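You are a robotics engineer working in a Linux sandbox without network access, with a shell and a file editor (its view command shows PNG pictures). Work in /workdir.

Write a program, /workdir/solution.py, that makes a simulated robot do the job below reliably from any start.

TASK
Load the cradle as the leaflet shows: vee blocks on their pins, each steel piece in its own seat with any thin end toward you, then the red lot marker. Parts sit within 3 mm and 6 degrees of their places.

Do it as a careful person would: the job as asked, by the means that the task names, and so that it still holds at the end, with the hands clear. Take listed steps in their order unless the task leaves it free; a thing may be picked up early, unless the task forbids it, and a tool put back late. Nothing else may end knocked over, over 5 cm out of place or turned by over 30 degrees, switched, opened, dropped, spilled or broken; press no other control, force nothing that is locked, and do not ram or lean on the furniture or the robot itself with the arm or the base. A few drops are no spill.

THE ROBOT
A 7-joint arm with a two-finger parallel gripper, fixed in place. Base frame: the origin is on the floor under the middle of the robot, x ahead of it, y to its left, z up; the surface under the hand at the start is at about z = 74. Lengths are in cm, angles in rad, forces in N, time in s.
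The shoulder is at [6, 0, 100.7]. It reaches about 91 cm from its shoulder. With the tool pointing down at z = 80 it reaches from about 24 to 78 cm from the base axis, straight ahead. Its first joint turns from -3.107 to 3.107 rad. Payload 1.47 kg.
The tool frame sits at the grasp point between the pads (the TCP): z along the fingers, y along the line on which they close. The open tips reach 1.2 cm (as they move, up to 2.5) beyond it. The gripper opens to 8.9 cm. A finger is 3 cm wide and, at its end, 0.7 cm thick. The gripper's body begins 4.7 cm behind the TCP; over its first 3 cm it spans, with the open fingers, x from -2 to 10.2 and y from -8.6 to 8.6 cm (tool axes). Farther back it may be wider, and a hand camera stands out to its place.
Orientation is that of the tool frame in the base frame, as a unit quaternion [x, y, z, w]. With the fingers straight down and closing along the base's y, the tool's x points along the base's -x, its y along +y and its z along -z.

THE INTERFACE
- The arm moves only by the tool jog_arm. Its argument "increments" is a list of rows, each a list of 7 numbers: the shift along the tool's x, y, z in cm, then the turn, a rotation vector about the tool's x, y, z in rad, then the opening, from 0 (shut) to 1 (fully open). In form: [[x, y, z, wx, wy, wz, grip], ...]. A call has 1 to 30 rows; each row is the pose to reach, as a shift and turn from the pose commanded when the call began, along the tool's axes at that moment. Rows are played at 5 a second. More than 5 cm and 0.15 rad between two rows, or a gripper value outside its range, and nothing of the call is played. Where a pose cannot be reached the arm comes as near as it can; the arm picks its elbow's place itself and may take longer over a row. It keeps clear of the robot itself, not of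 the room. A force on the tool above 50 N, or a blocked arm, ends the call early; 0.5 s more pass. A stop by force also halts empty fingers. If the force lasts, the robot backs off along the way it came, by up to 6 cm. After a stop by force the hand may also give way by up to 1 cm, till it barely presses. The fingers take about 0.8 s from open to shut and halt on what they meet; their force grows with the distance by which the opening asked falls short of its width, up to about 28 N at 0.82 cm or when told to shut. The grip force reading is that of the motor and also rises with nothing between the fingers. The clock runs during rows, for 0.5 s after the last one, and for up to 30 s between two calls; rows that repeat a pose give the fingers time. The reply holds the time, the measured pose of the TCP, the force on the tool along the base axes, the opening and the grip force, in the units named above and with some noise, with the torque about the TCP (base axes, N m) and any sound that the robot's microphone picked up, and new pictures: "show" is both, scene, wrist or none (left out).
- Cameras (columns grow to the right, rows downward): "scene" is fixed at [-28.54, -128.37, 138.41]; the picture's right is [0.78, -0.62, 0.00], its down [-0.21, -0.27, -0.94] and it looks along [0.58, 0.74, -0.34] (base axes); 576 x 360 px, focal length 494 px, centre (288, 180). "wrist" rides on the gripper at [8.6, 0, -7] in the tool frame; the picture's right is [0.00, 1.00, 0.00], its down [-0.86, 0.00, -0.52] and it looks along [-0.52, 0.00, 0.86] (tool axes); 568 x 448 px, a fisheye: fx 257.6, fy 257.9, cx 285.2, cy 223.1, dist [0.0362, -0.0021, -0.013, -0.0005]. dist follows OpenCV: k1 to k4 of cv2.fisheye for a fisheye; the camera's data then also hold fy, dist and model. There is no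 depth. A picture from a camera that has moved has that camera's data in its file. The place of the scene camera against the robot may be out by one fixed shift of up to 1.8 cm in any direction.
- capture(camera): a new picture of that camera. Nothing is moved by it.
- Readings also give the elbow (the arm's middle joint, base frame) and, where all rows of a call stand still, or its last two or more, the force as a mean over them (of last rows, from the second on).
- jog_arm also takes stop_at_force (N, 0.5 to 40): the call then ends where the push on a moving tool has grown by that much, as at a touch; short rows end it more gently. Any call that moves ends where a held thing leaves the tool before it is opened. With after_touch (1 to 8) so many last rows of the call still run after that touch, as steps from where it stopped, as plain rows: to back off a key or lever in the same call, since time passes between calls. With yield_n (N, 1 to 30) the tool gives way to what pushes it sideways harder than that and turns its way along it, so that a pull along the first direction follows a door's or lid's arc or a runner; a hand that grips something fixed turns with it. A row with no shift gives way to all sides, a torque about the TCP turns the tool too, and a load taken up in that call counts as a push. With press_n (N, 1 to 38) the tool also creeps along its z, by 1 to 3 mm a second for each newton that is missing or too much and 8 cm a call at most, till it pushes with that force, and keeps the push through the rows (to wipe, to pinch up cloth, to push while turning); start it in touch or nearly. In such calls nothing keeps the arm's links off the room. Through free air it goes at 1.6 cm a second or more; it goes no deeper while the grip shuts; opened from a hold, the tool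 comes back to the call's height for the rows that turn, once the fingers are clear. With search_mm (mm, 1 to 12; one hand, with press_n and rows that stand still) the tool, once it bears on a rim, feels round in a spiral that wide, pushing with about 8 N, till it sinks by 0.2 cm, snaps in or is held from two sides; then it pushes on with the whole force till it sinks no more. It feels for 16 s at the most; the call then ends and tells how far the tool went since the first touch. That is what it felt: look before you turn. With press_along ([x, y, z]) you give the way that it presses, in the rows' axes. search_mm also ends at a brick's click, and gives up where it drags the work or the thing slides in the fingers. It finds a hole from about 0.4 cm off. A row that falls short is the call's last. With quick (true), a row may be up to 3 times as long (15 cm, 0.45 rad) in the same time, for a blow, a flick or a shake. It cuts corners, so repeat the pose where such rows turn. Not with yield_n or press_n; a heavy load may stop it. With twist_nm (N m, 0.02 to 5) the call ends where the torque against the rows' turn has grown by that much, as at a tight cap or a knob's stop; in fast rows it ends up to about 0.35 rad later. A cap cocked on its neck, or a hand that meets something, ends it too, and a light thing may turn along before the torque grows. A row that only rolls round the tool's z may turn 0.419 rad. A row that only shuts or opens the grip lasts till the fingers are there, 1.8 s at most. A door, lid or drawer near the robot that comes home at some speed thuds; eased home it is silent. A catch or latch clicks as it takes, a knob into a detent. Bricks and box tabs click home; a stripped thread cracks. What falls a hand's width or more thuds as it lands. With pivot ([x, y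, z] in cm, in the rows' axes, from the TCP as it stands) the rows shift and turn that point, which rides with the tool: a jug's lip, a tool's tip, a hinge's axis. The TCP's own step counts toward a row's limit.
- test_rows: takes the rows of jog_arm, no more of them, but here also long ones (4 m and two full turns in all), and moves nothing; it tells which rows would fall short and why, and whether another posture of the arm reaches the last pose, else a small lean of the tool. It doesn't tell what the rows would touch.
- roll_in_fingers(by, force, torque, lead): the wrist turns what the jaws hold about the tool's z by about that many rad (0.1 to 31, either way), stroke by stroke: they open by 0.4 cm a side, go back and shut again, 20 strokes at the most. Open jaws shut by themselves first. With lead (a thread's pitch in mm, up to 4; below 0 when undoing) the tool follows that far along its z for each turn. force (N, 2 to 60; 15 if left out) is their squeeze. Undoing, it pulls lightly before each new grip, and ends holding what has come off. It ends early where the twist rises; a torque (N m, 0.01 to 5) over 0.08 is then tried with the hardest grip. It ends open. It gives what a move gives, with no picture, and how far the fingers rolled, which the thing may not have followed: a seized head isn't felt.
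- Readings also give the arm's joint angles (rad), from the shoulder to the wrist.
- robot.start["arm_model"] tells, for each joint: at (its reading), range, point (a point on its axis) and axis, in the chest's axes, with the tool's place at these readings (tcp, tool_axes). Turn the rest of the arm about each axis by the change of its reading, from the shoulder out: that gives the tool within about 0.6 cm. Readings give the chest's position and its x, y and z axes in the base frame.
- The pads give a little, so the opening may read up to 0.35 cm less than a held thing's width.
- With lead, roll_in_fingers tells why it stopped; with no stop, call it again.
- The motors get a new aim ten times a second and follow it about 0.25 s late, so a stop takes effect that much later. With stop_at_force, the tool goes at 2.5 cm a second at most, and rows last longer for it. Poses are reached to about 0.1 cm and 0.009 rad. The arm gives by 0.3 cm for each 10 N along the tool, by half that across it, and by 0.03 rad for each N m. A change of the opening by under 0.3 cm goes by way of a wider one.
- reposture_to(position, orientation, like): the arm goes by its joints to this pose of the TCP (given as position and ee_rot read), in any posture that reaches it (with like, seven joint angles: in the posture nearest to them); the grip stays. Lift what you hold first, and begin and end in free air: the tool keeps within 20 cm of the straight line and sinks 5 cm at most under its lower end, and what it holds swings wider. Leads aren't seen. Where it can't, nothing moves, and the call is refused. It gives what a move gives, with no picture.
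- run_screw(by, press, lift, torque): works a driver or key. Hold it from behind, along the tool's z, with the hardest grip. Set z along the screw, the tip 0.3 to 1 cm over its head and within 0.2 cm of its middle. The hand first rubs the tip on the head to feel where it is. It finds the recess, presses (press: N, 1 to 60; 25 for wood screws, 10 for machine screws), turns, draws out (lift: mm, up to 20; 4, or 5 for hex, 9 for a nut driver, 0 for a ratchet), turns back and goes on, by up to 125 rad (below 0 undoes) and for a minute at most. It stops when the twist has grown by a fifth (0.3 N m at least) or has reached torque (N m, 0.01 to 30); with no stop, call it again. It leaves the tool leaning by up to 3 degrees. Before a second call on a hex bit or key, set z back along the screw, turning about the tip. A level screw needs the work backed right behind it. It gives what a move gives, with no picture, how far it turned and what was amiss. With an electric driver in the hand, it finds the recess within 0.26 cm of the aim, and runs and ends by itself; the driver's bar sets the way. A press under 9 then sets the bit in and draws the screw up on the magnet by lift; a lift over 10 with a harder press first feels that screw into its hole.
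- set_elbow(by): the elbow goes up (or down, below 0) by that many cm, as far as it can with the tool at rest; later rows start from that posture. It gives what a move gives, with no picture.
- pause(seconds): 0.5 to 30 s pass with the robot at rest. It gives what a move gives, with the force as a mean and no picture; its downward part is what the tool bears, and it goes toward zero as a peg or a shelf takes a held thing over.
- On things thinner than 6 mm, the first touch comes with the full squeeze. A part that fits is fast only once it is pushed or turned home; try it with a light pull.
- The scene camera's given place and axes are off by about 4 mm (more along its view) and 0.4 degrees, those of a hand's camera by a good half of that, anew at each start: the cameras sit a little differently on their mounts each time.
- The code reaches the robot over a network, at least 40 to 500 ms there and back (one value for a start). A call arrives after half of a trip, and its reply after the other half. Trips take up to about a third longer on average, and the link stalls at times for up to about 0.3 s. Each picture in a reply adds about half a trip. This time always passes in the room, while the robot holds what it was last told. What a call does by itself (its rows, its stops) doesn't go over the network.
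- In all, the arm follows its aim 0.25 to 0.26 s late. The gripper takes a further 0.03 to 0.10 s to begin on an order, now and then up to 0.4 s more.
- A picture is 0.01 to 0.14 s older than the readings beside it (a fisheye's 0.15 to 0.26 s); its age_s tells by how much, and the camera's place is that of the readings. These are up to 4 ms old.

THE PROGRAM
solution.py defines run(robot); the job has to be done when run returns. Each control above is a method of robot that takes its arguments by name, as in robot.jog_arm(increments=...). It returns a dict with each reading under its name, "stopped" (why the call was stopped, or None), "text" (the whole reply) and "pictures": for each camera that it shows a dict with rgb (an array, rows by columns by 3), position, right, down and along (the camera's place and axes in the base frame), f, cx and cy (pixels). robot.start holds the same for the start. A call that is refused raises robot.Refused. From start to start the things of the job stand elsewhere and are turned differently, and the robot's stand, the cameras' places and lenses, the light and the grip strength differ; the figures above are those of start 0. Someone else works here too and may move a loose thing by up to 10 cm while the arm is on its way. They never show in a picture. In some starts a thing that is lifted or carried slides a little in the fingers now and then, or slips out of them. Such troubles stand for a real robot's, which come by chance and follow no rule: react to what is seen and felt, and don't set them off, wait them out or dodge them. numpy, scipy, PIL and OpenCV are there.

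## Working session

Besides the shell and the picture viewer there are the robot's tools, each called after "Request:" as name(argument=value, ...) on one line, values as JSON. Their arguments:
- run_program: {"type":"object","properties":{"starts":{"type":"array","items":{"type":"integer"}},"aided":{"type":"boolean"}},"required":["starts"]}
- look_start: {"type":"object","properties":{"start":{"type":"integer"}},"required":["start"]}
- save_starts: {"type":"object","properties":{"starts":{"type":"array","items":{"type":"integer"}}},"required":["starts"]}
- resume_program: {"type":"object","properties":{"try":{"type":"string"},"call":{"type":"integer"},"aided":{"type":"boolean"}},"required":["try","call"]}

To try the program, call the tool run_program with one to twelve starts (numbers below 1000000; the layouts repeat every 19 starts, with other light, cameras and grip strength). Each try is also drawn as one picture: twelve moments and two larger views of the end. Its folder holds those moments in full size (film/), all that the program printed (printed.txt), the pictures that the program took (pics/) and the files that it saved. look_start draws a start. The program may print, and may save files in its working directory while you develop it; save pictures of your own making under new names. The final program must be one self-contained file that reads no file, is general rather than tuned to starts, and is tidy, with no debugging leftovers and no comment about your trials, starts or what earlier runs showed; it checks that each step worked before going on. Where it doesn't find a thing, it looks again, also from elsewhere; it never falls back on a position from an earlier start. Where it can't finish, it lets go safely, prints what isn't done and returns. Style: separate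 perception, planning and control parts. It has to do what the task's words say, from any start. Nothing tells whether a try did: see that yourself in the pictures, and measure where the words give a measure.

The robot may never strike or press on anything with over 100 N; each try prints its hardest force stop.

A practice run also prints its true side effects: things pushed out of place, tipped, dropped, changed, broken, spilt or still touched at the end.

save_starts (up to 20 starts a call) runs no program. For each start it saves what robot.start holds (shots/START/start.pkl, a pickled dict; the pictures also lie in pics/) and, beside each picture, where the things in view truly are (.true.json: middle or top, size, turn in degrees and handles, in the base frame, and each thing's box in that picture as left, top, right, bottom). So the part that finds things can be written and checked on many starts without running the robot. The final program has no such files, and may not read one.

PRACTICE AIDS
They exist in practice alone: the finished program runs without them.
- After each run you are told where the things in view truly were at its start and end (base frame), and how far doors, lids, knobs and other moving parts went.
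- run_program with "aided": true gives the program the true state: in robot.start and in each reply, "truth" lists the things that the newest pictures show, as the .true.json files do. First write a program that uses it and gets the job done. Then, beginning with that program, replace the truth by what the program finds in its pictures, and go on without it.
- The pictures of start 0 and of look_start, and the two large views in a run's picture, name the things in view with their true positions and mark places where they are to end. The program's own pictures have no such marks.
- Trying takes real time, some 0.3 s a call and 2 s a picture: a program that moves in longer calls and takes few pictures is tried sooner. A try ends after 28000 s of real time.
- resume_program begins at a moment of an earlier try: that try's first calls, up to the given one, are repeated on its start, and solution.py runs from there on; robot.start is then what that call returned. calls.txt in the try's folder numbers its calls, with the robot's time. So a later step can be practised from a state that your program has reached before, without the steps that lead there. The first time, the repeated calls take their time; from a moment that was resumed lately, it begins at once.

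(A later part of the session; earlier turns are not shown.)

Request:
run_program(starts=[0,2,4,6,8,9,12,14,17,18], aided=true)

```text
start 0: the program ran to its end; ended at 1089 s after 385 calls; force stops 0; side effects: none; picture: runs/026_start0/film.png
truly, at the start (base frame, cm): low vee block middle [81.9, 17.7, 75.3], turned 5.0 degrees; low vee block middle [40.4, 26.6, 75.3], turned -179.0 degrees; low vee block middle [46.3, 10.3, 75.3], turned -131.0 degrees; low vee block middle [72.9, 18.6, 75.3], turned 76.0 degrees; low vee block middle [42.1, 2.0, 75.3], turned -54.0 degrees; low vee block middle [67.2, 29.7, 75.3], turned 126.0 degrees; low vee block middle [48.1, -6.5, 75.3], turned 161.0 degrees; high vee block middle [37.0, -7.4, 75.6], turned -131.0 degrees; high vee block middle [64.4, 19.2, 75.6], turned -83.0 degrees; low vee block middle [57.1, 13.8, 75.3], turned -5.0 degrees; lot marker middle [48.9, 0.7, 76.2], turned 173.0 degrees; dark round blank middle [64.5, -33.4, 75.7], turned -116.0 degrees; bright round blank middle [46.0, -17.4, 75.3], turned 126.0 degrees; rusty stepped blank middle [68.2, -18.8, 75.5], turned 1.0 degrees; rusty stepped blank middle [40.6, -32.0, 75.5], turned 127.0 degrees; flanged shaft middle [64.1, -52.5, 75.7], turned 67.0 degrees
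truly, at the end (base frame, cm): low vee block middle [63.3, -23.4, 77.7], turned 90.0 degrees; low vee block middle [54.9, 1.4, 77.7], turned -90.0 degrees; low vee block middle [54.9, -23.4, 77.7], turned 90.0 degrees; low vee block middle [63.3, -17.2, 77.7], turned 90.0 degrees; low vee block middle [63.3, -11.0, 77.7], turned 90.0 degrees; low vee block middle [54.9, -4.8, 77.7], turned -90.0 degrees; low vee block middle [63.3, -4.8, 77.7], turned -90.0 degrees; high vee block middle [54.9, -11.0, 78.0], turned -90.0 degrees; high vee block middle [54.9, -17.2, 78.0], turned -90.0 degrees; low vee block middle [63.3, 1.4, 77.7], turned 90.0 degrees; dark round blank middle [59.0, 1.4, 79.6], turned -90.0 degrees; bright round blank middle [59.1, -4.8, 79.5], turned 90.0 degrees; rusty stepped blank middle [59.0, -17.2, 79.7], turned 93.0 degrees; rusty stepped blank middle [58.9, -11.0, 79.7], turned -90.0 degrees; flanged shaft middle [59.2, -23.4, 79.4], turned -90.0 degrees; leaflet middle [85.9, -13.5, 87.3], turned -80.0 degrees
7 mishaps; [191] !! The cradle is loaded.

start 2: the program ran to its end; ended at 1088 s after 404 calls; force stops 0; side effects: none; picture: runs/026_start2/film.png
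truly, at the start (base frame, cm): low vee block middle [48.3, 2.5, 75.3], turned -36.0 degrees; low vee block middle [59.2, -17.0, 75.3], turned 8.0 degrees; low vee block middle [34.6, -12.4, 75.3], turned -50.0 degrees; low vee block middle [30.9, 14.0, 75.3], turned -105.0 degrees; low vee block middle [30.1, -22.4, 75.3], turned -88.0 degrees; low vee block middle [60.2, -7.0, 75.3], turned 0.0 degrees; low vee block middle [59.3, 1.9, 75.3], turned 101.0 degrees; high vee block middle [27.7, -7.0, 75.6], turned 69.0 degrees; high vee block middle [40.1, 5.0, 75.6], turned 75.0 degrees; low vee block middle [63.9, 15.0, 75.3], turned 169.0 degrees; lot marker middle [66.9, 2.6, 76.2], turned 96.0 degrees; dark round blank middle [63.3, -58.0, 75.4], turned 176.0 degrees; bright round blank middle [30.9, -61.7, 76.7], turned -1.0 degrees; rusty stepped blank middle [55.5, -54.4, 76.3], turned -17.0 degrees; rusty stepped blank middle [27.1, -41.9, 75.5], turned 12.0 degrees; flanged shaft middle [37.5, -38.3, 75.4], turned -139.0 degrees
truly, at the end (base frame, cm): low vee block middle [44.9, -13.6, 77.7], turned 90.0 degrees; low vee block middle [53.3, -13.6, 77.7], turned -90.0 degrees; low vee block middle [53.3, -26.0, 77.7], turned 90.0 degrees; low vee block middle [44.9, -38.4, 77.7], turned -90.0 degrees; low vee block middle [53.3, -32.2, 77.7], turned -90.0 degrees; low vee block middle [53.3, -19.8, 77.7], turned 90.0 degrees; low vee block middle [53.3, -38.4, 77.7], turned -90.0 degrees; high vee block middle [44.9, -26.0, 78.0], turned -90.0 degrees; high vee block middle [44.9, -32.2, 78.0], turned 90.0 degrees; low vee block middle [44.9, -19.8, 77.7], turned -90.0 degrees; lot marker middle [49.1, -9.0, 78.6], turned -146.0 degrees; dark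 round blank middle [49.1, -13.6, 79.6], turned -90.0 degrees; bright round blank middle [49.2, -19.8, 79.5], turned 90.0 degrees; rusty stepped blank middle [49.0, -32.2, 79.7], turned -90.0 degrees; rusty stepped blank middle [49.2, -26.0, 79.7], turned -90.0 degrees; flanged shaft middle [49.1, -38.4, 79.4], turned -90.0 degrees
6 mishaps; [185] !! The cradle is loaded.

start 4: the program ran to its end; ended at 929 s after 335 calls; force stops 0; side effects: none; picture: runs/026_start4/film.png
truly, at the start (base frame, cm): low vee block middle [64.9, 18.1, 75.3], turned -164.0 degrees; low vee block middle [47.6, -13.2, 75.3], turned -49.0 degrees; low vee block middle [75.8, 20.9, 75.3], turned 79.0 degrees; low vee block middle [70.8, -1.9, 75.3], turned 153.0 degrees; low vee block middle [38.2, -17.4, 75.3], turned 104.0 degrees; low vee block middle [38.5, 6.0, 75.3], turned -95.0 degrees; low vee block middle [39.6, -6.4, 75.3], turned -112.0 degrees; high vee block middle [46.6, -5.1, 75.6], turned -81.0 degrees; high vee block middle [55.6, 23.7, 75.6], turned 57.0 degrees; low vee block middle [50.1, -20.0, 75.3], turned 83.0 degrees; lot marker middle [49.8, 8.2, 76.2], turned 125.0 degrees; dark round blank middle [63.2, -37.8, 75.7], turned 100.0 degrees; bright round blank middle [44.5, -56.9, 75.9], turned -80.0 degrees; rusty stepped blank middle [75.9, -45.9, 75.7], turned 106.0 degrees; rusty stepped blank middle [51.9, -44.2, 76.1], turned 100.0 degrees; flanged shaft middle [42.8, -28.9, 75.4], turned -174.0 degrees
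truly, at the end (base frame, cm): low vee block middle [54.9, -9.8, 77.7], turned -90.0 degrees; low vee block middle [63.3, -9.8, 77.7], turned 90.0 degrees; low vee block middle [54.9, -28.4, 77.7], turned 90.0 degrees; low vee block middle [63.3, -22.2, 77.7], turned -90.0 degrees; low vee block middle [54.9, -3.6, 77.7], turned -90.0 degrees; low vee block middle [63.3, -28.4, 77.7], turned -90.0 degrees; high vee block middle [54.9, -16.0, 78.0], turned 90.0 degrees; high vee block middle [54.9, -22.2, 78.0], turned 90.0 degrees; low vee block middle [63.3, -16.0, 77.7], turned 90.0 degrees; lot marker middle [59.1, 1.0, 78.6], turned 119.0 degrees; dark round blank middle [59.0, -3.6, 79.6], turned -90.0 degrees; bright round blank middle [59.1, -9.8, 79.5], turned -90.0 degrees; rusty stepped blank middle [59.2, -22.2, 79.7], turned -90.0 degrees; rusty stepped blank middle [59.1, -16.0, 79.7], turned -90.0 degrees; flanged shaft middle [59.2, -28.4, 79.4], turned -90.0 degrees; leaflet middle [87.7, -17.5, 87.3], turned -86.0 degrees
3 mishaps; [154] !! The cradle is loaded.

start 6: the program ran to its end; ended at 900 s after 349 calls; force stops 0; side effects: none; picture: runs/026_start6/film.png
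truly, at the start (base frame, cm): low vee block middle [42.0, -12.5, 75.3], turned 161.0 degrees; low vee block middle [42.2, 7.9, 75.3], turned -61.0 degrees; low vee block middle [54.2, 14.1, 75.3], turned -161.0 degrees; low vee block middle [59.6, 3.7, 75.3], turned 107.0 degrees; low vee block middle [36.3, 24.8, 75.3], turned -35.0 degrees; low vee block middle [35.4, 12.9, 75.3], turned 25.0 degrees; high vee block middle [70.3, 20.3, 75.6], turned 105.0 degrees; high vee block middle [42.1, 0.4, 75.6], turned -70.0 degrees; low vee block middle [33.8, -12.9, 75.3], turned -60.0 degrees; lot marker middle [38.5, -5.5, 76.2], turned 123.0 degrees; dark round blank middle [57.0, -46.4, 75.4], turned -92.0 degrees; bright round blank middle [35.0, -69.1, 75.3], turned -82.0 degrees; rusty stepped blank middle [57.5, -62.8, 76.1], turned 159.0 degrees; rusty stepped blank middle [37.6, -34.9, 75.5], turned -160.0 degrees; flanged shaft middle [39.5, -53.7, 76.0], turned -94.0 degrees
truly, at the end (base frame, cm): low vee block middle [58.3, -27.2, 77.7], turned 90.0 degrees; low vee block middle [49.9, -33.4, 77.7], turned 90.0 degrees; low vee block middle [58.3, -33.4, 77.7], turned -90.0 degrees; low vee block middle [49.9, -14.8, 77.7], turned 90.0 degrees; low vee block middle [49.9, -8.6, 77.7], turned 90.0 degrees; high vee block middle [49.9, -27.2, 78.0], turned 90.0 degrees; high vee block middle [49.9, -21.0, 78.0], turned 90.0 degrees; low vee block middle [58.3, -21.0, 77.7], turned 90.0 degrees; lot marker middle [54.1, -4.0, 78.6], turned -176.0 degrees; dark round blank middle [54.1, -8.6, 79.6], turned -90.0 degrees; bright round blank middle [54.0, -14.8, 79.5], turned 90.0 degrees; rusty stepped blank middle [54.0, -27.2, 79.7], turned -90.0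 degrees; rusty stepped blank middle [54.0, -21.0, 79.7], turned -90.0 degrees; flanged shaft middle [54.2, -33.4, 79.4], turned -90.0 degrees; leaflet middle [74.8, -16.7, 87.3], turned -90.0 degrees; notched board middle [47.0, -54.2, 74.9], turned -7.0 degrees
6 mishaps; [158] !! The cradle is loaded.

start 8: the program ran to its end; ended at 1716 s after 562 calls; force stops 0; side effects: lot marker on the floor; picture: runs/026_start8/film.png
truly, at the start (base frame, cm): low vee block middle [56.0, 16.4, 75.3], turned -21.0 degrees; low vee block middle [39.8, 6.1, 75.3], turned 175.0 degrees; low vee block middle [63.4, 28.7, 75.3], turned -113.0 degrees; low vee block middle [68.3, 18.1, 75.3], turned -177.0 degrees; low vee block middle [39.7, -11.0, 75.3], turned -33.0 degrees; low vee block middle [43.6, 29.1, 75.3], turned -15.0 degrees; low vee block middle [46.1, -17.3, 75.3], turned 154.0 degrees; high vee block middle [68.4, -7.9, 75.6], turned -84.0 degrees; high vee block middle [47.8, 18.7, 75.6], turned 3.0 degrees; low vee block middle [51.5, 28.3, 75.3], turned 102.0 degrees; lot marker middle [48.2, 0.3, 76.2], turned -115.0 degrees; dark round blank middle [58.9, -38.9, 75.4], turned -101.0 degrees; bright round blank middle [41.0, -23.5, 75.3], turned -101.0 degrees; rusty stepped blank middle [69.2, -57.1, 76.1], turned -170.0 degrees; rusty stepped blank middle [51.8, -47.1, 76.1], turned -94.0 degrees; flanged shaft middle [63.2, -49.0, 76.6], turned -10.0 degrees
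truly, at the end (base frame, cm): low vee block middle [63.3, 1.4, 77.7], turned 90.0 degrees; low vee block middle [63.3, -17.2, 77.7], turned -90.0 degrees; low vee block middle [54.9, -4.8, 77.7], turned -90.0 degrees; low vee block middle [63.3, -23.4, 77.7], turned 90.0 degrees; low vee block middle [63.3, -11.0, 77.7], turned 90.0 degrees; low vee block middle [54.9, -23.4, 77.7], turned 90.0 degrees; low vee block middle [63.3, -4.8, 77.7], turned -90.0 degrees; high vee block middle [54.9, -11.0, 78.0], turned 90.0 degrees; high vee block middle [54.9, -17.2, 78.0], turned 90.0 degrees; low vee block middle [54.9, 1.4, 77.7], turned 90.0 degrees; dark round blank middle [59.0, 1.4, 79.6], turned 90.0 degrees; bright round blank middle [59.0, -4.8, 79.5], turned -90.0 degrees; rusty stepped blank middle [59.0, -17.2, 79.7], turned -90.0 degrees; rusty stepped blank middle [59.0, -11.0, 79.7], turned -90.0 degrees; flanged shaft middle [59.2, -23.4, 79.4], turned -90.0 degrees
20 mishaps; [356] !! Not done: lot marker for the end pin

start 9: the program ran to its end; ended at 1452 s after 401 calls; force stops 0; side effects: none; picture: runs/026_start9/film.png
truly, at the start (base frame, cm): low vee block middle [67.9, -8.2, 75.3], turned -130.0 degrees; low vee block middle [42.1, 14.5, 75.3], turned -93.0 degrees; low vee block middle [40.0, -18.1, 75.3], turned 64.0 degrees; low vee block middle [59.1, 4.3, 75.3], turned 157.0 degrees; low vee block middle [34.0, 11.7, 75.3], turned 41.0 degrees; low vee block middle [60.7, -13.3, 75.3], turned 88.0 degrees; low vee block middle [49.4, 20.7, 75.3], turned 100.0 degrees; high vee block middle [33.1, -10.7, 75.6], turned -123.0 degrees; high vee block middle [38.3, 1.9, 75.6], turned 166.0 degrees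; low vee block middle [79.8, 11.6, 75.3], turned -118.0 degrees; lot marker middle [50.5, 7.7, 76.2], turned 111.0 degrees; dark round blank middle [55.3, -58.5, 76.6], turned 10.0 degrees; bright round blank middle [40.5, -30.1, 75.3], turned -40.0 degrees; rusty stepped blank middle [60.9, -54.1, 76.9], turned 8.0 degrees; rusty stepped blank middle [68.5, -56.4, 75.5], turned -4.0 degrees; flanged shaft middle [41.7, -45.8, 75.8], turned 66.0 degrees
truly, at the end (base frame, cm): low vee block middle [58.3, -27.2, 77.7], turned -90.0 degrees; low vee block middle [58.3, -21.0, 77.7], turned -90.0 degrees; low vee block middle [58.3, -33.4, 77.7], turned 90.0 degrees; low vee block middle [49.9, -33.4, 77.7], turned -90.0 degrees; low vee block middle [49.9, -8.6, 77.7], turned 90.0 degrees; high vee block middle [49.9, -21.0, 78.0], turned -90.0 degrees; high vee block middle [49.9, -27.2, 78.0], turned -90.0 degrees; low vee block middle [49.9, -14.8, 77.7], turned 90.0 degrees; lot marker middle [54.1, -4.0, 78.6], turned -137.0 degrees; dark round blank middle [54.1, -8.6, 79.6], turned -90.0 degrees; bright round blank middle [54.1, -14.8, 79.5], turned 90.0 degrees; rusty stepped blank middle [54.1, -21.0, 79.7], turned -90.0 degrees; rusty stepped blank middle [54.2, -27.2, 79.7], turned -90.0 degrees; flanged shaft middle [54.2, -33.4, 79.4], turned 120.0 degrees; leaflet middle [82.2, -15.5, 87.3], turned -88.0 degrees; notched board middle [48.5, -54.8, 74.9], turned 8.0 degrees
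7 mishaps; [183] !! The cradle is loaded.

start 12: the program ran to its end; ended at 1109 s after 381 calls; force stops 0; side effects: none; picture: runs/026_start12/film.png
truly, at the start (base frame, cm): low vee block middle [64.4, 18.5, 75.3], turned -56.0 degrees; low vee block middle [43.9, -0.8, 75.3], turned 45.0 degrees; low vee block middle [51.0, 12.2, 75.3], turned 39.0 degrees; low vee block middle [69.8, 7.1, 75.3], turned -78.0 degrees; low vee block middle [71.8, 27.1, 75.3], turned 78.0 degrees; low vee block middle [63.5, 11.1, 75.3], turned 62.0 degrees; low vee block middle [47.6, -23.7, 75.3], turned -143.0 degrees; high vee block middle [80.2, 10.3, 75.6], turned -34.0 degrees; high vee block middle [40.5, 13.0, 75.6], turned 52.0 degrees; low vee block middle [57.2, 19.1, 75.3], turned 56.0 degrees; lot marker middle [54.3, 25.9, 76.2], turned 152.0 degrees; dark round blank middle [75.8, -47.5, 75.4], turned 11.0 degrees; bright round blank middle [39.0, -19.2, 75.3], turned -170.0 degrees; rusty stepped blank middle [70.4, -42.5, 75.5], turned -151.0 degrees; rusty stepped blank middle [43.9, -59.7, 76.3], turned -161.0 degrees; flanged shaft middle [44.0, -37.6, 75.4], turned -108.0 degrees
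truly, at the end (base frame, cm): low vee block middle [54.9, -9.8, 77.7], turned 90.0 degrees; low vee block middle [63.3, -22.2, 77.7], turned -90.0 degrees; low vee block middle [63.3, -28.4, 77.7], turned 90.0 degrees; low vee block middle [54.9, -28.4, 77.7], turned 90.0 degrees; low vee block middle [63.3, -9.8, 77.7], turned 90.0 degrees; low vee block middle [63.3, -16.0, 77.7], turned -90.0 degrees; high vee block middle [54.9, -22.2, 78.0], turned -90.0 degrees; high vee block middle [54.9, -16.0, 78.0], turned 90.0 degrees; low vee block middle [54.9, -3.6, 77.7], turned 90.0 degrees; lot marker middle [59.1, 1.0, 78.6], turned -55.0 degrees; dark round blank middle [59.0, -3.6, 79.6], turned 90.0 degrees; bright round blank middle [59.0, -9.8, 79.5], turned -90.0 degrees; rusty stepped blank middle [59.0, -22.2, 79.7], turned -90.0 degrees; rusty stepped blank middle [59.0, -16.0, 79.7], turned -90.0 degrees; flanged shaft middle [59.1, -28.4, 79.4], turned -90.0 degrees; leaflet middle [87.5, -16.1, 87.3], turned -88.0 degrees
3 mishaps; [174] !! The cradle is loaded.

start 14: the program ran to its end; ended at 1081 s after 377 calls; force stops 0; side effects: blank bright on the floor; picture: runs/026_start14/film.png
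truly, at the start (base frame, cm): low vee block middle [45.9, 15.8, 75.3], turned 5.0 degrees; low vee block middle [69.0, 21.3, 75.3], turned -29.0 degrees; low vee block middle [82.6, 17.3, 75.3], turned 53.0 degrees; low vee block middle [44.8, 37.1, 75.3], turned 116.0 degrees; low vee block middle [58.3, 39.3, 75.3], turned 117.0 degrees; low vee block middle [54.5, 6.7, 75.3], turned 117.0 degrees; low vee block middle [76.2, 29.7, 75.3], turned -166.0 degrees; high vee block middle [53.7, 25.7, 75.6], turned 16.0 degrees; high vee block middle [75.6, 14.4, 75.6], turned 164.0 degrees; low vee block middle [65.2, 29.2, 75.3], turned 89.0 degrees; lot marker middle [47.6, -3.5, 76.2], turned -71.0 degrees; dark round blank middle [70.4, -28.2, 75.4], turned -94.0 degrees; bright round blank middle [51.0, -24.6, 75.3], turned 49.0 degrees; rusty stepped blank middle [80.8, -43.7, 75.5], turned 118.0 degrees; rusty stepped blank middle [50.1, -51.7, 75.7], turned -17.0 degrees; flanged shaft middle [58.6, -40.8, 76.6], turned 0.0 degrees
truly, at the end (base frame, cm): low vee block middle [68.3, -6.0, 77.7], turned 90.0 degrees; low vee block middle [68.3, 0.2, 77.7], turned 90.0 degrees; low vee block middle [59.9, -18.4, 77.7], turned 91.0 degrees; low vee block middle [59.9, 0.2, 77.7], turned 90.0 degrees; low vee block middle [59.9, 6.4, 77.7], turned 90.0 degrees; low vee block middle [68.3, 6.4, 77.7], turned -90.0 degrees; low vee block middle [68.3, -18.4, 77.7], turned 90.0 degrees; high vee block middle [59.9, -12.2, 78.0], turned 89.0 degrees; high vee block middle [59.9, -6.0, 78.0], turned -90.0 degrees; low vee block middle [68.3, -12.2, 77.7], turned 90.0 degrees; lot marker middle [47.6, -3.5, 76.2], turned -71.0 degrees; dark round blank middle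 [64.0, 6.4, 79.6], turned -90.0 degrees; rusty stepped blank middle [80.8, -43.7, 75.5], turned 118.0 degrees; rusty stepped blank middle [50.1, -51.7, 75.7], turned -17.0 degrees; flanged shaft middle [58.6, -40.8, 76.6], turned 0.0 degrees
16 mishaps; [267] !! GAVE UP

start 17: the program ran to its end; ended at 1059 s after 359 calls; force stops 0; side effects: none; picture: runs/026_start17/film.png
truly, at the start (base frame, cm): low vee block middle [33.6, 52.3, 75.3], turned 137.0 degrees; low vee block middle [46.1, 17.4, 75.3], turned 137.0 degrees; low vee block middle [27.1, 52.6, 75.3], turned -50.0 degrees; low vee block middle [43.9, 47.7, 75.3], turned -55.0 degrees; low vee block middle [32.0, 16.6, 75.3], turned 2.0 degrees; low vee block middle [55.2, 39.9, 75.3], turned -46.0 degrees; high vee block middle [17.5, 30.0, 75.6], turned -31.0 degrees; high vee block middle [40.0, 15.4, 75.6], turned 94.0 degrees; low vee block middle [25.0, 36.0, 75.3], turned -99.0 degrees; lot marker middle [32.0, 39.3, 76.2], turned 150.0 degrees; dark round blank middle [53.6, 8.5, 75.4], turned -162.0 degrees; bright round blank middle [88.0, -7.2, 75.7], turned -97.0 degrees; rusty stepped blank middle [85.0, 10.7, 75.5], turned 37.0 degrees; rusty stepped blank middle [71.7, -11.8, 76.9], turned 47.0 degrees; flanged shaft middle [51.0, -4.4, 75.4], turned -117.0 degrees
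truly, at the end (base frame, cm): low vee block middle [41.4, 29.2, 77.7], turned 135.0 degrees; low vee block middle [51.7, 30.8, 77.7], turned -45.0 degrees; low vee block middle [45.7, 24.8, 77.7], turned -45.0 degrees; low vee block middle [58.9, 11.7, 77.7], turned 135.0 degrees; low vee block middle [56.1, 26.3, 77.7], turned -45.0 degrees; low vee block middle [60.4, 22.0, 77.7], turned 135.0 degrees; high vee block middle [54.5, 16.1, 78.0], turned -45.0 degrees; high vee block middle [50.1, 20.4, 78.0], turned -45.0 degrees; low vee block middle [64.8, 17.6, 77.7], turned -45.0 degrees; lot marker middle [41.1, 35.4, 78.6], turned -146.0 degrees; dark round blank middle [44.3, 32.2, 79.6], turned -45.0 degrees; bright round blank middle [48.8, 27.8, 79.5], turned 135.0 degrees; rusty stepped blank middle [57.5, 19.1, 79.7], turned -45.0 degrees; rusty stepped blank middle [53.0, 23.3, 79.7], turned -45.0 degrees; flanged shaft middle [61.9, 14.7, 79.4], turned -45.0 degrees; leaflet middle [72.4, 45.5, 87.3], turned -38.0 degrees
5 mishaps; [173] !! The cradle is loaded.

start 18: the program ran to its end; ended at 1009 s after 353 calls; force stops 0; side effects: none; picture: runs/026_start18/film.png
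truly, at the start (base frame, cm): low vee block middle [48.1, 15.2, 75.3], turned -158.0 degrees; low vee block middle [27.9, -6.3, 75.3], turned -173.0 degrees; low vee block middle [36.5, 21.3, 75.3], turned 86.0 degrees; low vee block middle [46.4, 33.7, 75.3], turned -76.0 degrees; low vee block middle [63.9, 17.7, 75.3], turned -96.0 degrees; low vee block middle [33.7, -0.5, 75.3], turned -34.0 degrees; low vee block middle [71.0, 29.8, 75.3], turned 117.0 degrees; high vee block middle [61.9, 4.7, 75.6], turned -125.0 degrees; high vee block middle [31.5, -12.3, 75.6], turned 30.0 degrees; low vee block middle [29.7, 7.5, 75.3], turned 53.0 degrees; lot marker middle [59.6, -2.5, 76.2], turned 30.0 degrees; dark round blank middle [51.6, -47.7, 76.8], turned 8.0 degrees; bright round blank middle [47.3, -58.6, 75.7], turned -1.0 degrees; rusty stepped blank middle [63.1, -47.0, 76.0], turned -83.0 degrees; rusty stepped blank middle [39.5, -50.7, 76.9], turned 8.0 degrees; flanged shaft middle [36.3, -22.6, 75.4], turned 146.0 degrees
truly, at the end (base frame, cm): low vee block middle [53.3, -11.0, 77.7], turned -90.0 degrees; low vee block middle [44.9, 1.4, 77.7], turned 90.0 degrees; low vee block middle [44.9, -4.8, 77.7], turned -90.0 degrees; low vee block middle [53.3, -23.4, 77.7], turned -90.0 degrees; low vee block middle [53.3, -4.8, 77.7], turned 90.0 degrees; low vee block middle [44.9, -23.4, 77.7], turned -90.0 degrees; high vee block middle [44.9, -17.2, 78.0], turned 90.0 degrees; high vee block middle [44.9, -11.0, 78.0], turned 90.0 degrees; low vee block middle [53.3, -17.2, 77.7], turned -90.0 degrees; dark round blank middle [49.1, 1.4, 79.6], turned 90.0 degrees; bright round blank middle [49.1, -4.8, 79.5], turned 90.0 degrees; rusty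 stepped blank middle [49.1, -11.0, 79.7], turned -90.0 degrees; rusty stepped blank middle [49.2, -17.2, 79.7], turned -90.0 degrees; flanged shaft middle [49.2, -23.4, 79.4], turned 90.0 degrees; leaflet middle [76.0, -9.0, 87.3], turned -90.0 degrees; notched board middle [45.5, -48.6, 74.9], turned 8.0 degrees
6 mishaps; [168] !! The cradle is loaded.
```

```bash
cd /workdir && ls && ls dev src && wc -l src/*.py && cat dev/mis.sh && dev/mis.sh 8 14 2>&1 | head -150
```

```text
__pycache__
data
dev
pics
runs
shots
solution.py
src
start0
tmp
dev:
acc.py
base.py
build.sh
cam.py
coarse.py
collect.py
debug_tail.py
e1.py
e2.py
e3.py
e4.py
e5.py
e6.py
e7.py
ed.py
exp1.py
exp2.py
exp3.py
exp4.py
exp5.py
exp6.py
geo0.py
held.sh
lib.py
mis.sh
mkheld.py
par.sh
recal.py
show.py
t1.py
t10.py
t11.py
t12.py
t13.py
t14.py
t15.py
t2.py
t20.py
t21.py
t22.py
t23.py
t24.py
t25.py
t26.py
t27.py
t28.py
t29.py
t3.py
t30.py
t31.py
t32.py
t33.py
t34.py
t35.py
t36.py
t37.py
t4.py
t40.py
t41.py
t42.py
t5.py
t6.py
t7.py
t8.py
t9.py

src:
0_models.py
1_percept.py
2_detect.py
3_plan.py
4_control.py
5_job.py
  323 src/0_models.py
  261 src/1_percept.py
  360 src/2_detect.py
  444 src/3_plan.py
   95 src/4_control.py
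  402 src/5_job.py
 1885 total
#!/bin/bash
# print only the attempts that did not go smoothly
for s in "$@"; do d=$(ls -d /workdir/runs/*_start$s | tail -1); echo "#### $d"; python - $d/log.txt <<'P'
import sys,re
L=open(sys.argv[1]).read().split('\n'); B=[]
for l in L:
    if '] == ' in l: B.append([])
    l=re.sub(r' \[(-?\d+\.\d+, ){6}-?\d+\.\d+\]$','',l) if ' off ' not in l else l
    l=re.sub(r'; the commanded.*|; the comm.*| vee block| round blank| stepped blank|stopped in row ','',l); l=re.sub(r'-?0\. +(?=[ \]\-\d])|-?0\.(?=\])','0 ',l); l=re.sub(' +',' ',l); l=re.sub(r'!! .* for [^:]*: ','!! ',l)
    B[-1].append(l[:150])
name=lambda b: b[0].split('== ')[1].rsplit(' ',1)[0]
for i,b in enumerate(B):
    if i and (any(('!!' in l and 'is loaded' not in l) or 'FORCE' in l or '] tow ' in l for l in b) or (i+1<len(B) and name(B[i+1])==name(b))):
        b=[l for l in b if not (' confirm ' in l and sum(' confirm ' in m for m in b)>5 and 'BAD' not in l)]
        print('\n'.join(b))
P
done
#### /workdir/runs/026_start8
Traceback (most recent call last):
  File "<stdin>", line 7, in <module>
IndexError: list index out of range
#### /workdir/runs/026_start14
Traceback (most recent call last):
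  File "<stdin>", line 7, in <module>
IndexError: list index out of range
```

```bash
cd /workdir && cat dev/exp6.py dev/debug_tail.py dev/build.sh
```

```text
def run_until(job, n):
    while len(job.undone()) > 16 - n:
        try: job.step()
        except Mishap as m: print(m); job.free_hand()
def drop_at(job, seat, local, yaw, tilt):
    """take the part of a seat and let it fall"""
    for _ in range(4):
        try:
            job.take_stock()
            g = job.approach(job.choose(seat))
            if g.load is None: job.shove(g); continue
            job.pick(g)
            if to_balance(g.load) is not None: job.tow(to_balance(g.load))
            c = job.scene.cradle.pose
            job.go(Pose(c.apply(local), c.R @ turn(yaw * Z) @ turn(tilt * X) @ DOWN))
            job.arm.set_fingers(7); job.load, job.handled = None, job.arm.tool.p
            log("!! dropped on purpose", seat.name, np.array(local)); return
        except Mishap as m: print(m); job.free_hand()
def main(job):
    job.survey()
    rng = np.random.default_rng(int(abs(job.arm.camera.error[1]) * 1e7))
    n = rng.integers(2, 9); log("== prelude 0"); run_until(job, n)
    drop_at(job, SEATS[n], [rng.uniform(-1, 1), rng.choice([-12.5, 12.5, rng.uniform(-12, 12)]), 14], rng.uniform(-1.5, 1.5), rng.choice([-1,1])*rng.uniform(.4, .8))
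    n = rng.integers(10, 15); run_until(job, n)
    drop_at(job, SEATS[n], [rng.uniform(-10, 2), rng.uniform(-36, -5), 14], rng.uniform(-.5, .5), 0)
    if rng.random() < .5:
        run_until(job, 15); drop_at(job, SEATS[15], [rng.uniform(-8, 3), rng.uniform(12, 24), 15], rng.uniform(-1.5, 1.5), 0.3)
    job.run()
_step = Job.step
COUNT = Counter()
def _step2(self):
    k = self.undone()[0].name if self.undone() else "final"; COUNT[k] += 1
    if "] == " not in LINES[-1]: log("== x for", k, self.arm.reply["time"])
    if COUNT[k] > 14: raise SystemExit
    return _step(self)
Job.step = _step2
_main = main
def main(job):
    try: _main(job)
    except SystemExit: print("GAVE UP")


import pickle, time, builtins
np.set_printoptions(suppress=True, precision=2, linewidth=200)
SHOTS, LINES, JOB = [], [], []
def log(*a): LINES.append(f"[{len(SHOTS)}] " + " ".join(map(str, a)))
def print(*a): log("!!", *a)
_init = View.__init__
def _rec(self, picture, camera, tool, opening):
    _init(self, picture, camera, tool, opening)
    sc = JOB[0].scene
    SHOTS.append(({**picture, 'rgb': cv2.imencode('.png', picture['rgb'])[1]}, tool.p, tool.R, opening,
                  sc and ([(b.kind.name, b.pose.p, b.pose.R) for b in sc.loose], [(SEATS.index(s), b.pose.p, b.pose.R) for s, b in sc.seated.items() if s in SEATS]),
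                  JOB[0].arm.reply.get("truth"), JOB[0].load and (JOB[0].load.kind.name, JOB[0].load.pose.p, JOB[0].load.pose.R)))
View.__init__ = _rec
_rd = Arm._read
def _read2(self, reply):
    _rd(self, reply)
    if np.linalg.norm(reply["contact_force"]) > 15: log("  FORCE", reply["contact_force"])
    for k in reply:
        if "sound" in k or "heard" in k: log("  SOUND", reply[k])
Arm._read = _read2
def main(job): job.run()
def run(robot):
    job = Job(robot); JOB.append(job)
    try: main(job)
    finally:
        log('cpu', round(time.process_time()))
        open('log.txt', 'w').write("\n".join(LINES) + "\n")
        sc = job.scene
        pickle.dump((SHOTS, np.r_[job.arm.camera.error, job.arm.camera.mount.p, turn_vector(job.arm.camera.mount.R)], job.arm.camera.bench_tint, sc and [(b.kind.name, b.pose.p, b.pose.R) for b in sc.bodies()], sc and sc.bench), open('shots.pkl', 'wb'))
        builtins.print(sum("!!" in l for l in LINES) - 1, "mishaps;", [l for l in ["!!"] + LINES if "!!" in l][-1][:70])
#!/bin/bash
cd /workdir; cat src/*.py dev/debug_tail.py > solution.py; python -m py_compile solution.py
```

```bash
cd /workdir && for s in 8 14; do echo "### $s"; grep -n '!!\|FORCE\|SOUND' runs/026_start$s/log.txt | cut -c1-190; done
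```

```text
### 8
43:[33] !! dropped on purpose far pins 5 [-0.73 -5.48 14.  ]
61:[46] !! stopped in row 12: the held thing left the tool
105:[73] !! stopped in row 18: the held thing left the tool
135:[92] !! stopped in row 11: the held thing left the tool
176:[117]   SOUND thud
177:[117] !! dropped on purpose seat 1 [ -1.25 -26.94  14.  ]
259:[174]   SOUND thud
260:[174] !! dropped on purpose the end pin [-6.31 16.24 15.  ]
267:[187] !! lot marker for the end pin: none is in sight
274:[200] !! lot marker for the end pin: none is in sight
281:[213] !! lot marker for the end pin: none is in sight
289:[226] !! lot marker for the end pin: none is in sight
296:[239] !! lot marker for the end pin: none is in sight
303:[252] !! lot marker for the end pin: none is in sight
310:[265] !! lot marker for the end pin: none is in sight
318:[278] !! lot marker for the end pin: none is in sight
325:[291] !! lot marker for the end pin: none is in sight
333:[304] !! lot marker for the end pin: none is in sight
340:[317] !! lot marker for the end pin: none is in sight
347:[330] !! lot marker for the end pin: none is in sight
354:[343] !! lot marker for the end pin: none is in sight
362:[356] !! lot marker for the end pin: none is in sight
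364:[356] !! Not done: lot marker for the end pin
### 14
43:[33] !! dropped on purpose far pins 5 [ -0.12 -12.5   14.  ]
127:[85] !! dropped on purpose seat 2 [-9.83 -6.04 14.  ]
129:[85]   SOUND thud
139:[98] !! none is in sight
150:[111] !! none is in sight
161:[124] !! none is in sight
172:[137] !! none is in sight
183:[150] !! none is in sight
195:[163] !! none is in sight
206:[176] !! none is in sight
218:[189] !! none is in sight
229:[202] !! none is in sight
241:[215] !! none is in sight
252:[228] !! none is in sight
263:[241] !! none is in sight
275:[254] !! none is in sight
286:[267] !! none is in sight
288:[267] !! GAVE UP
```

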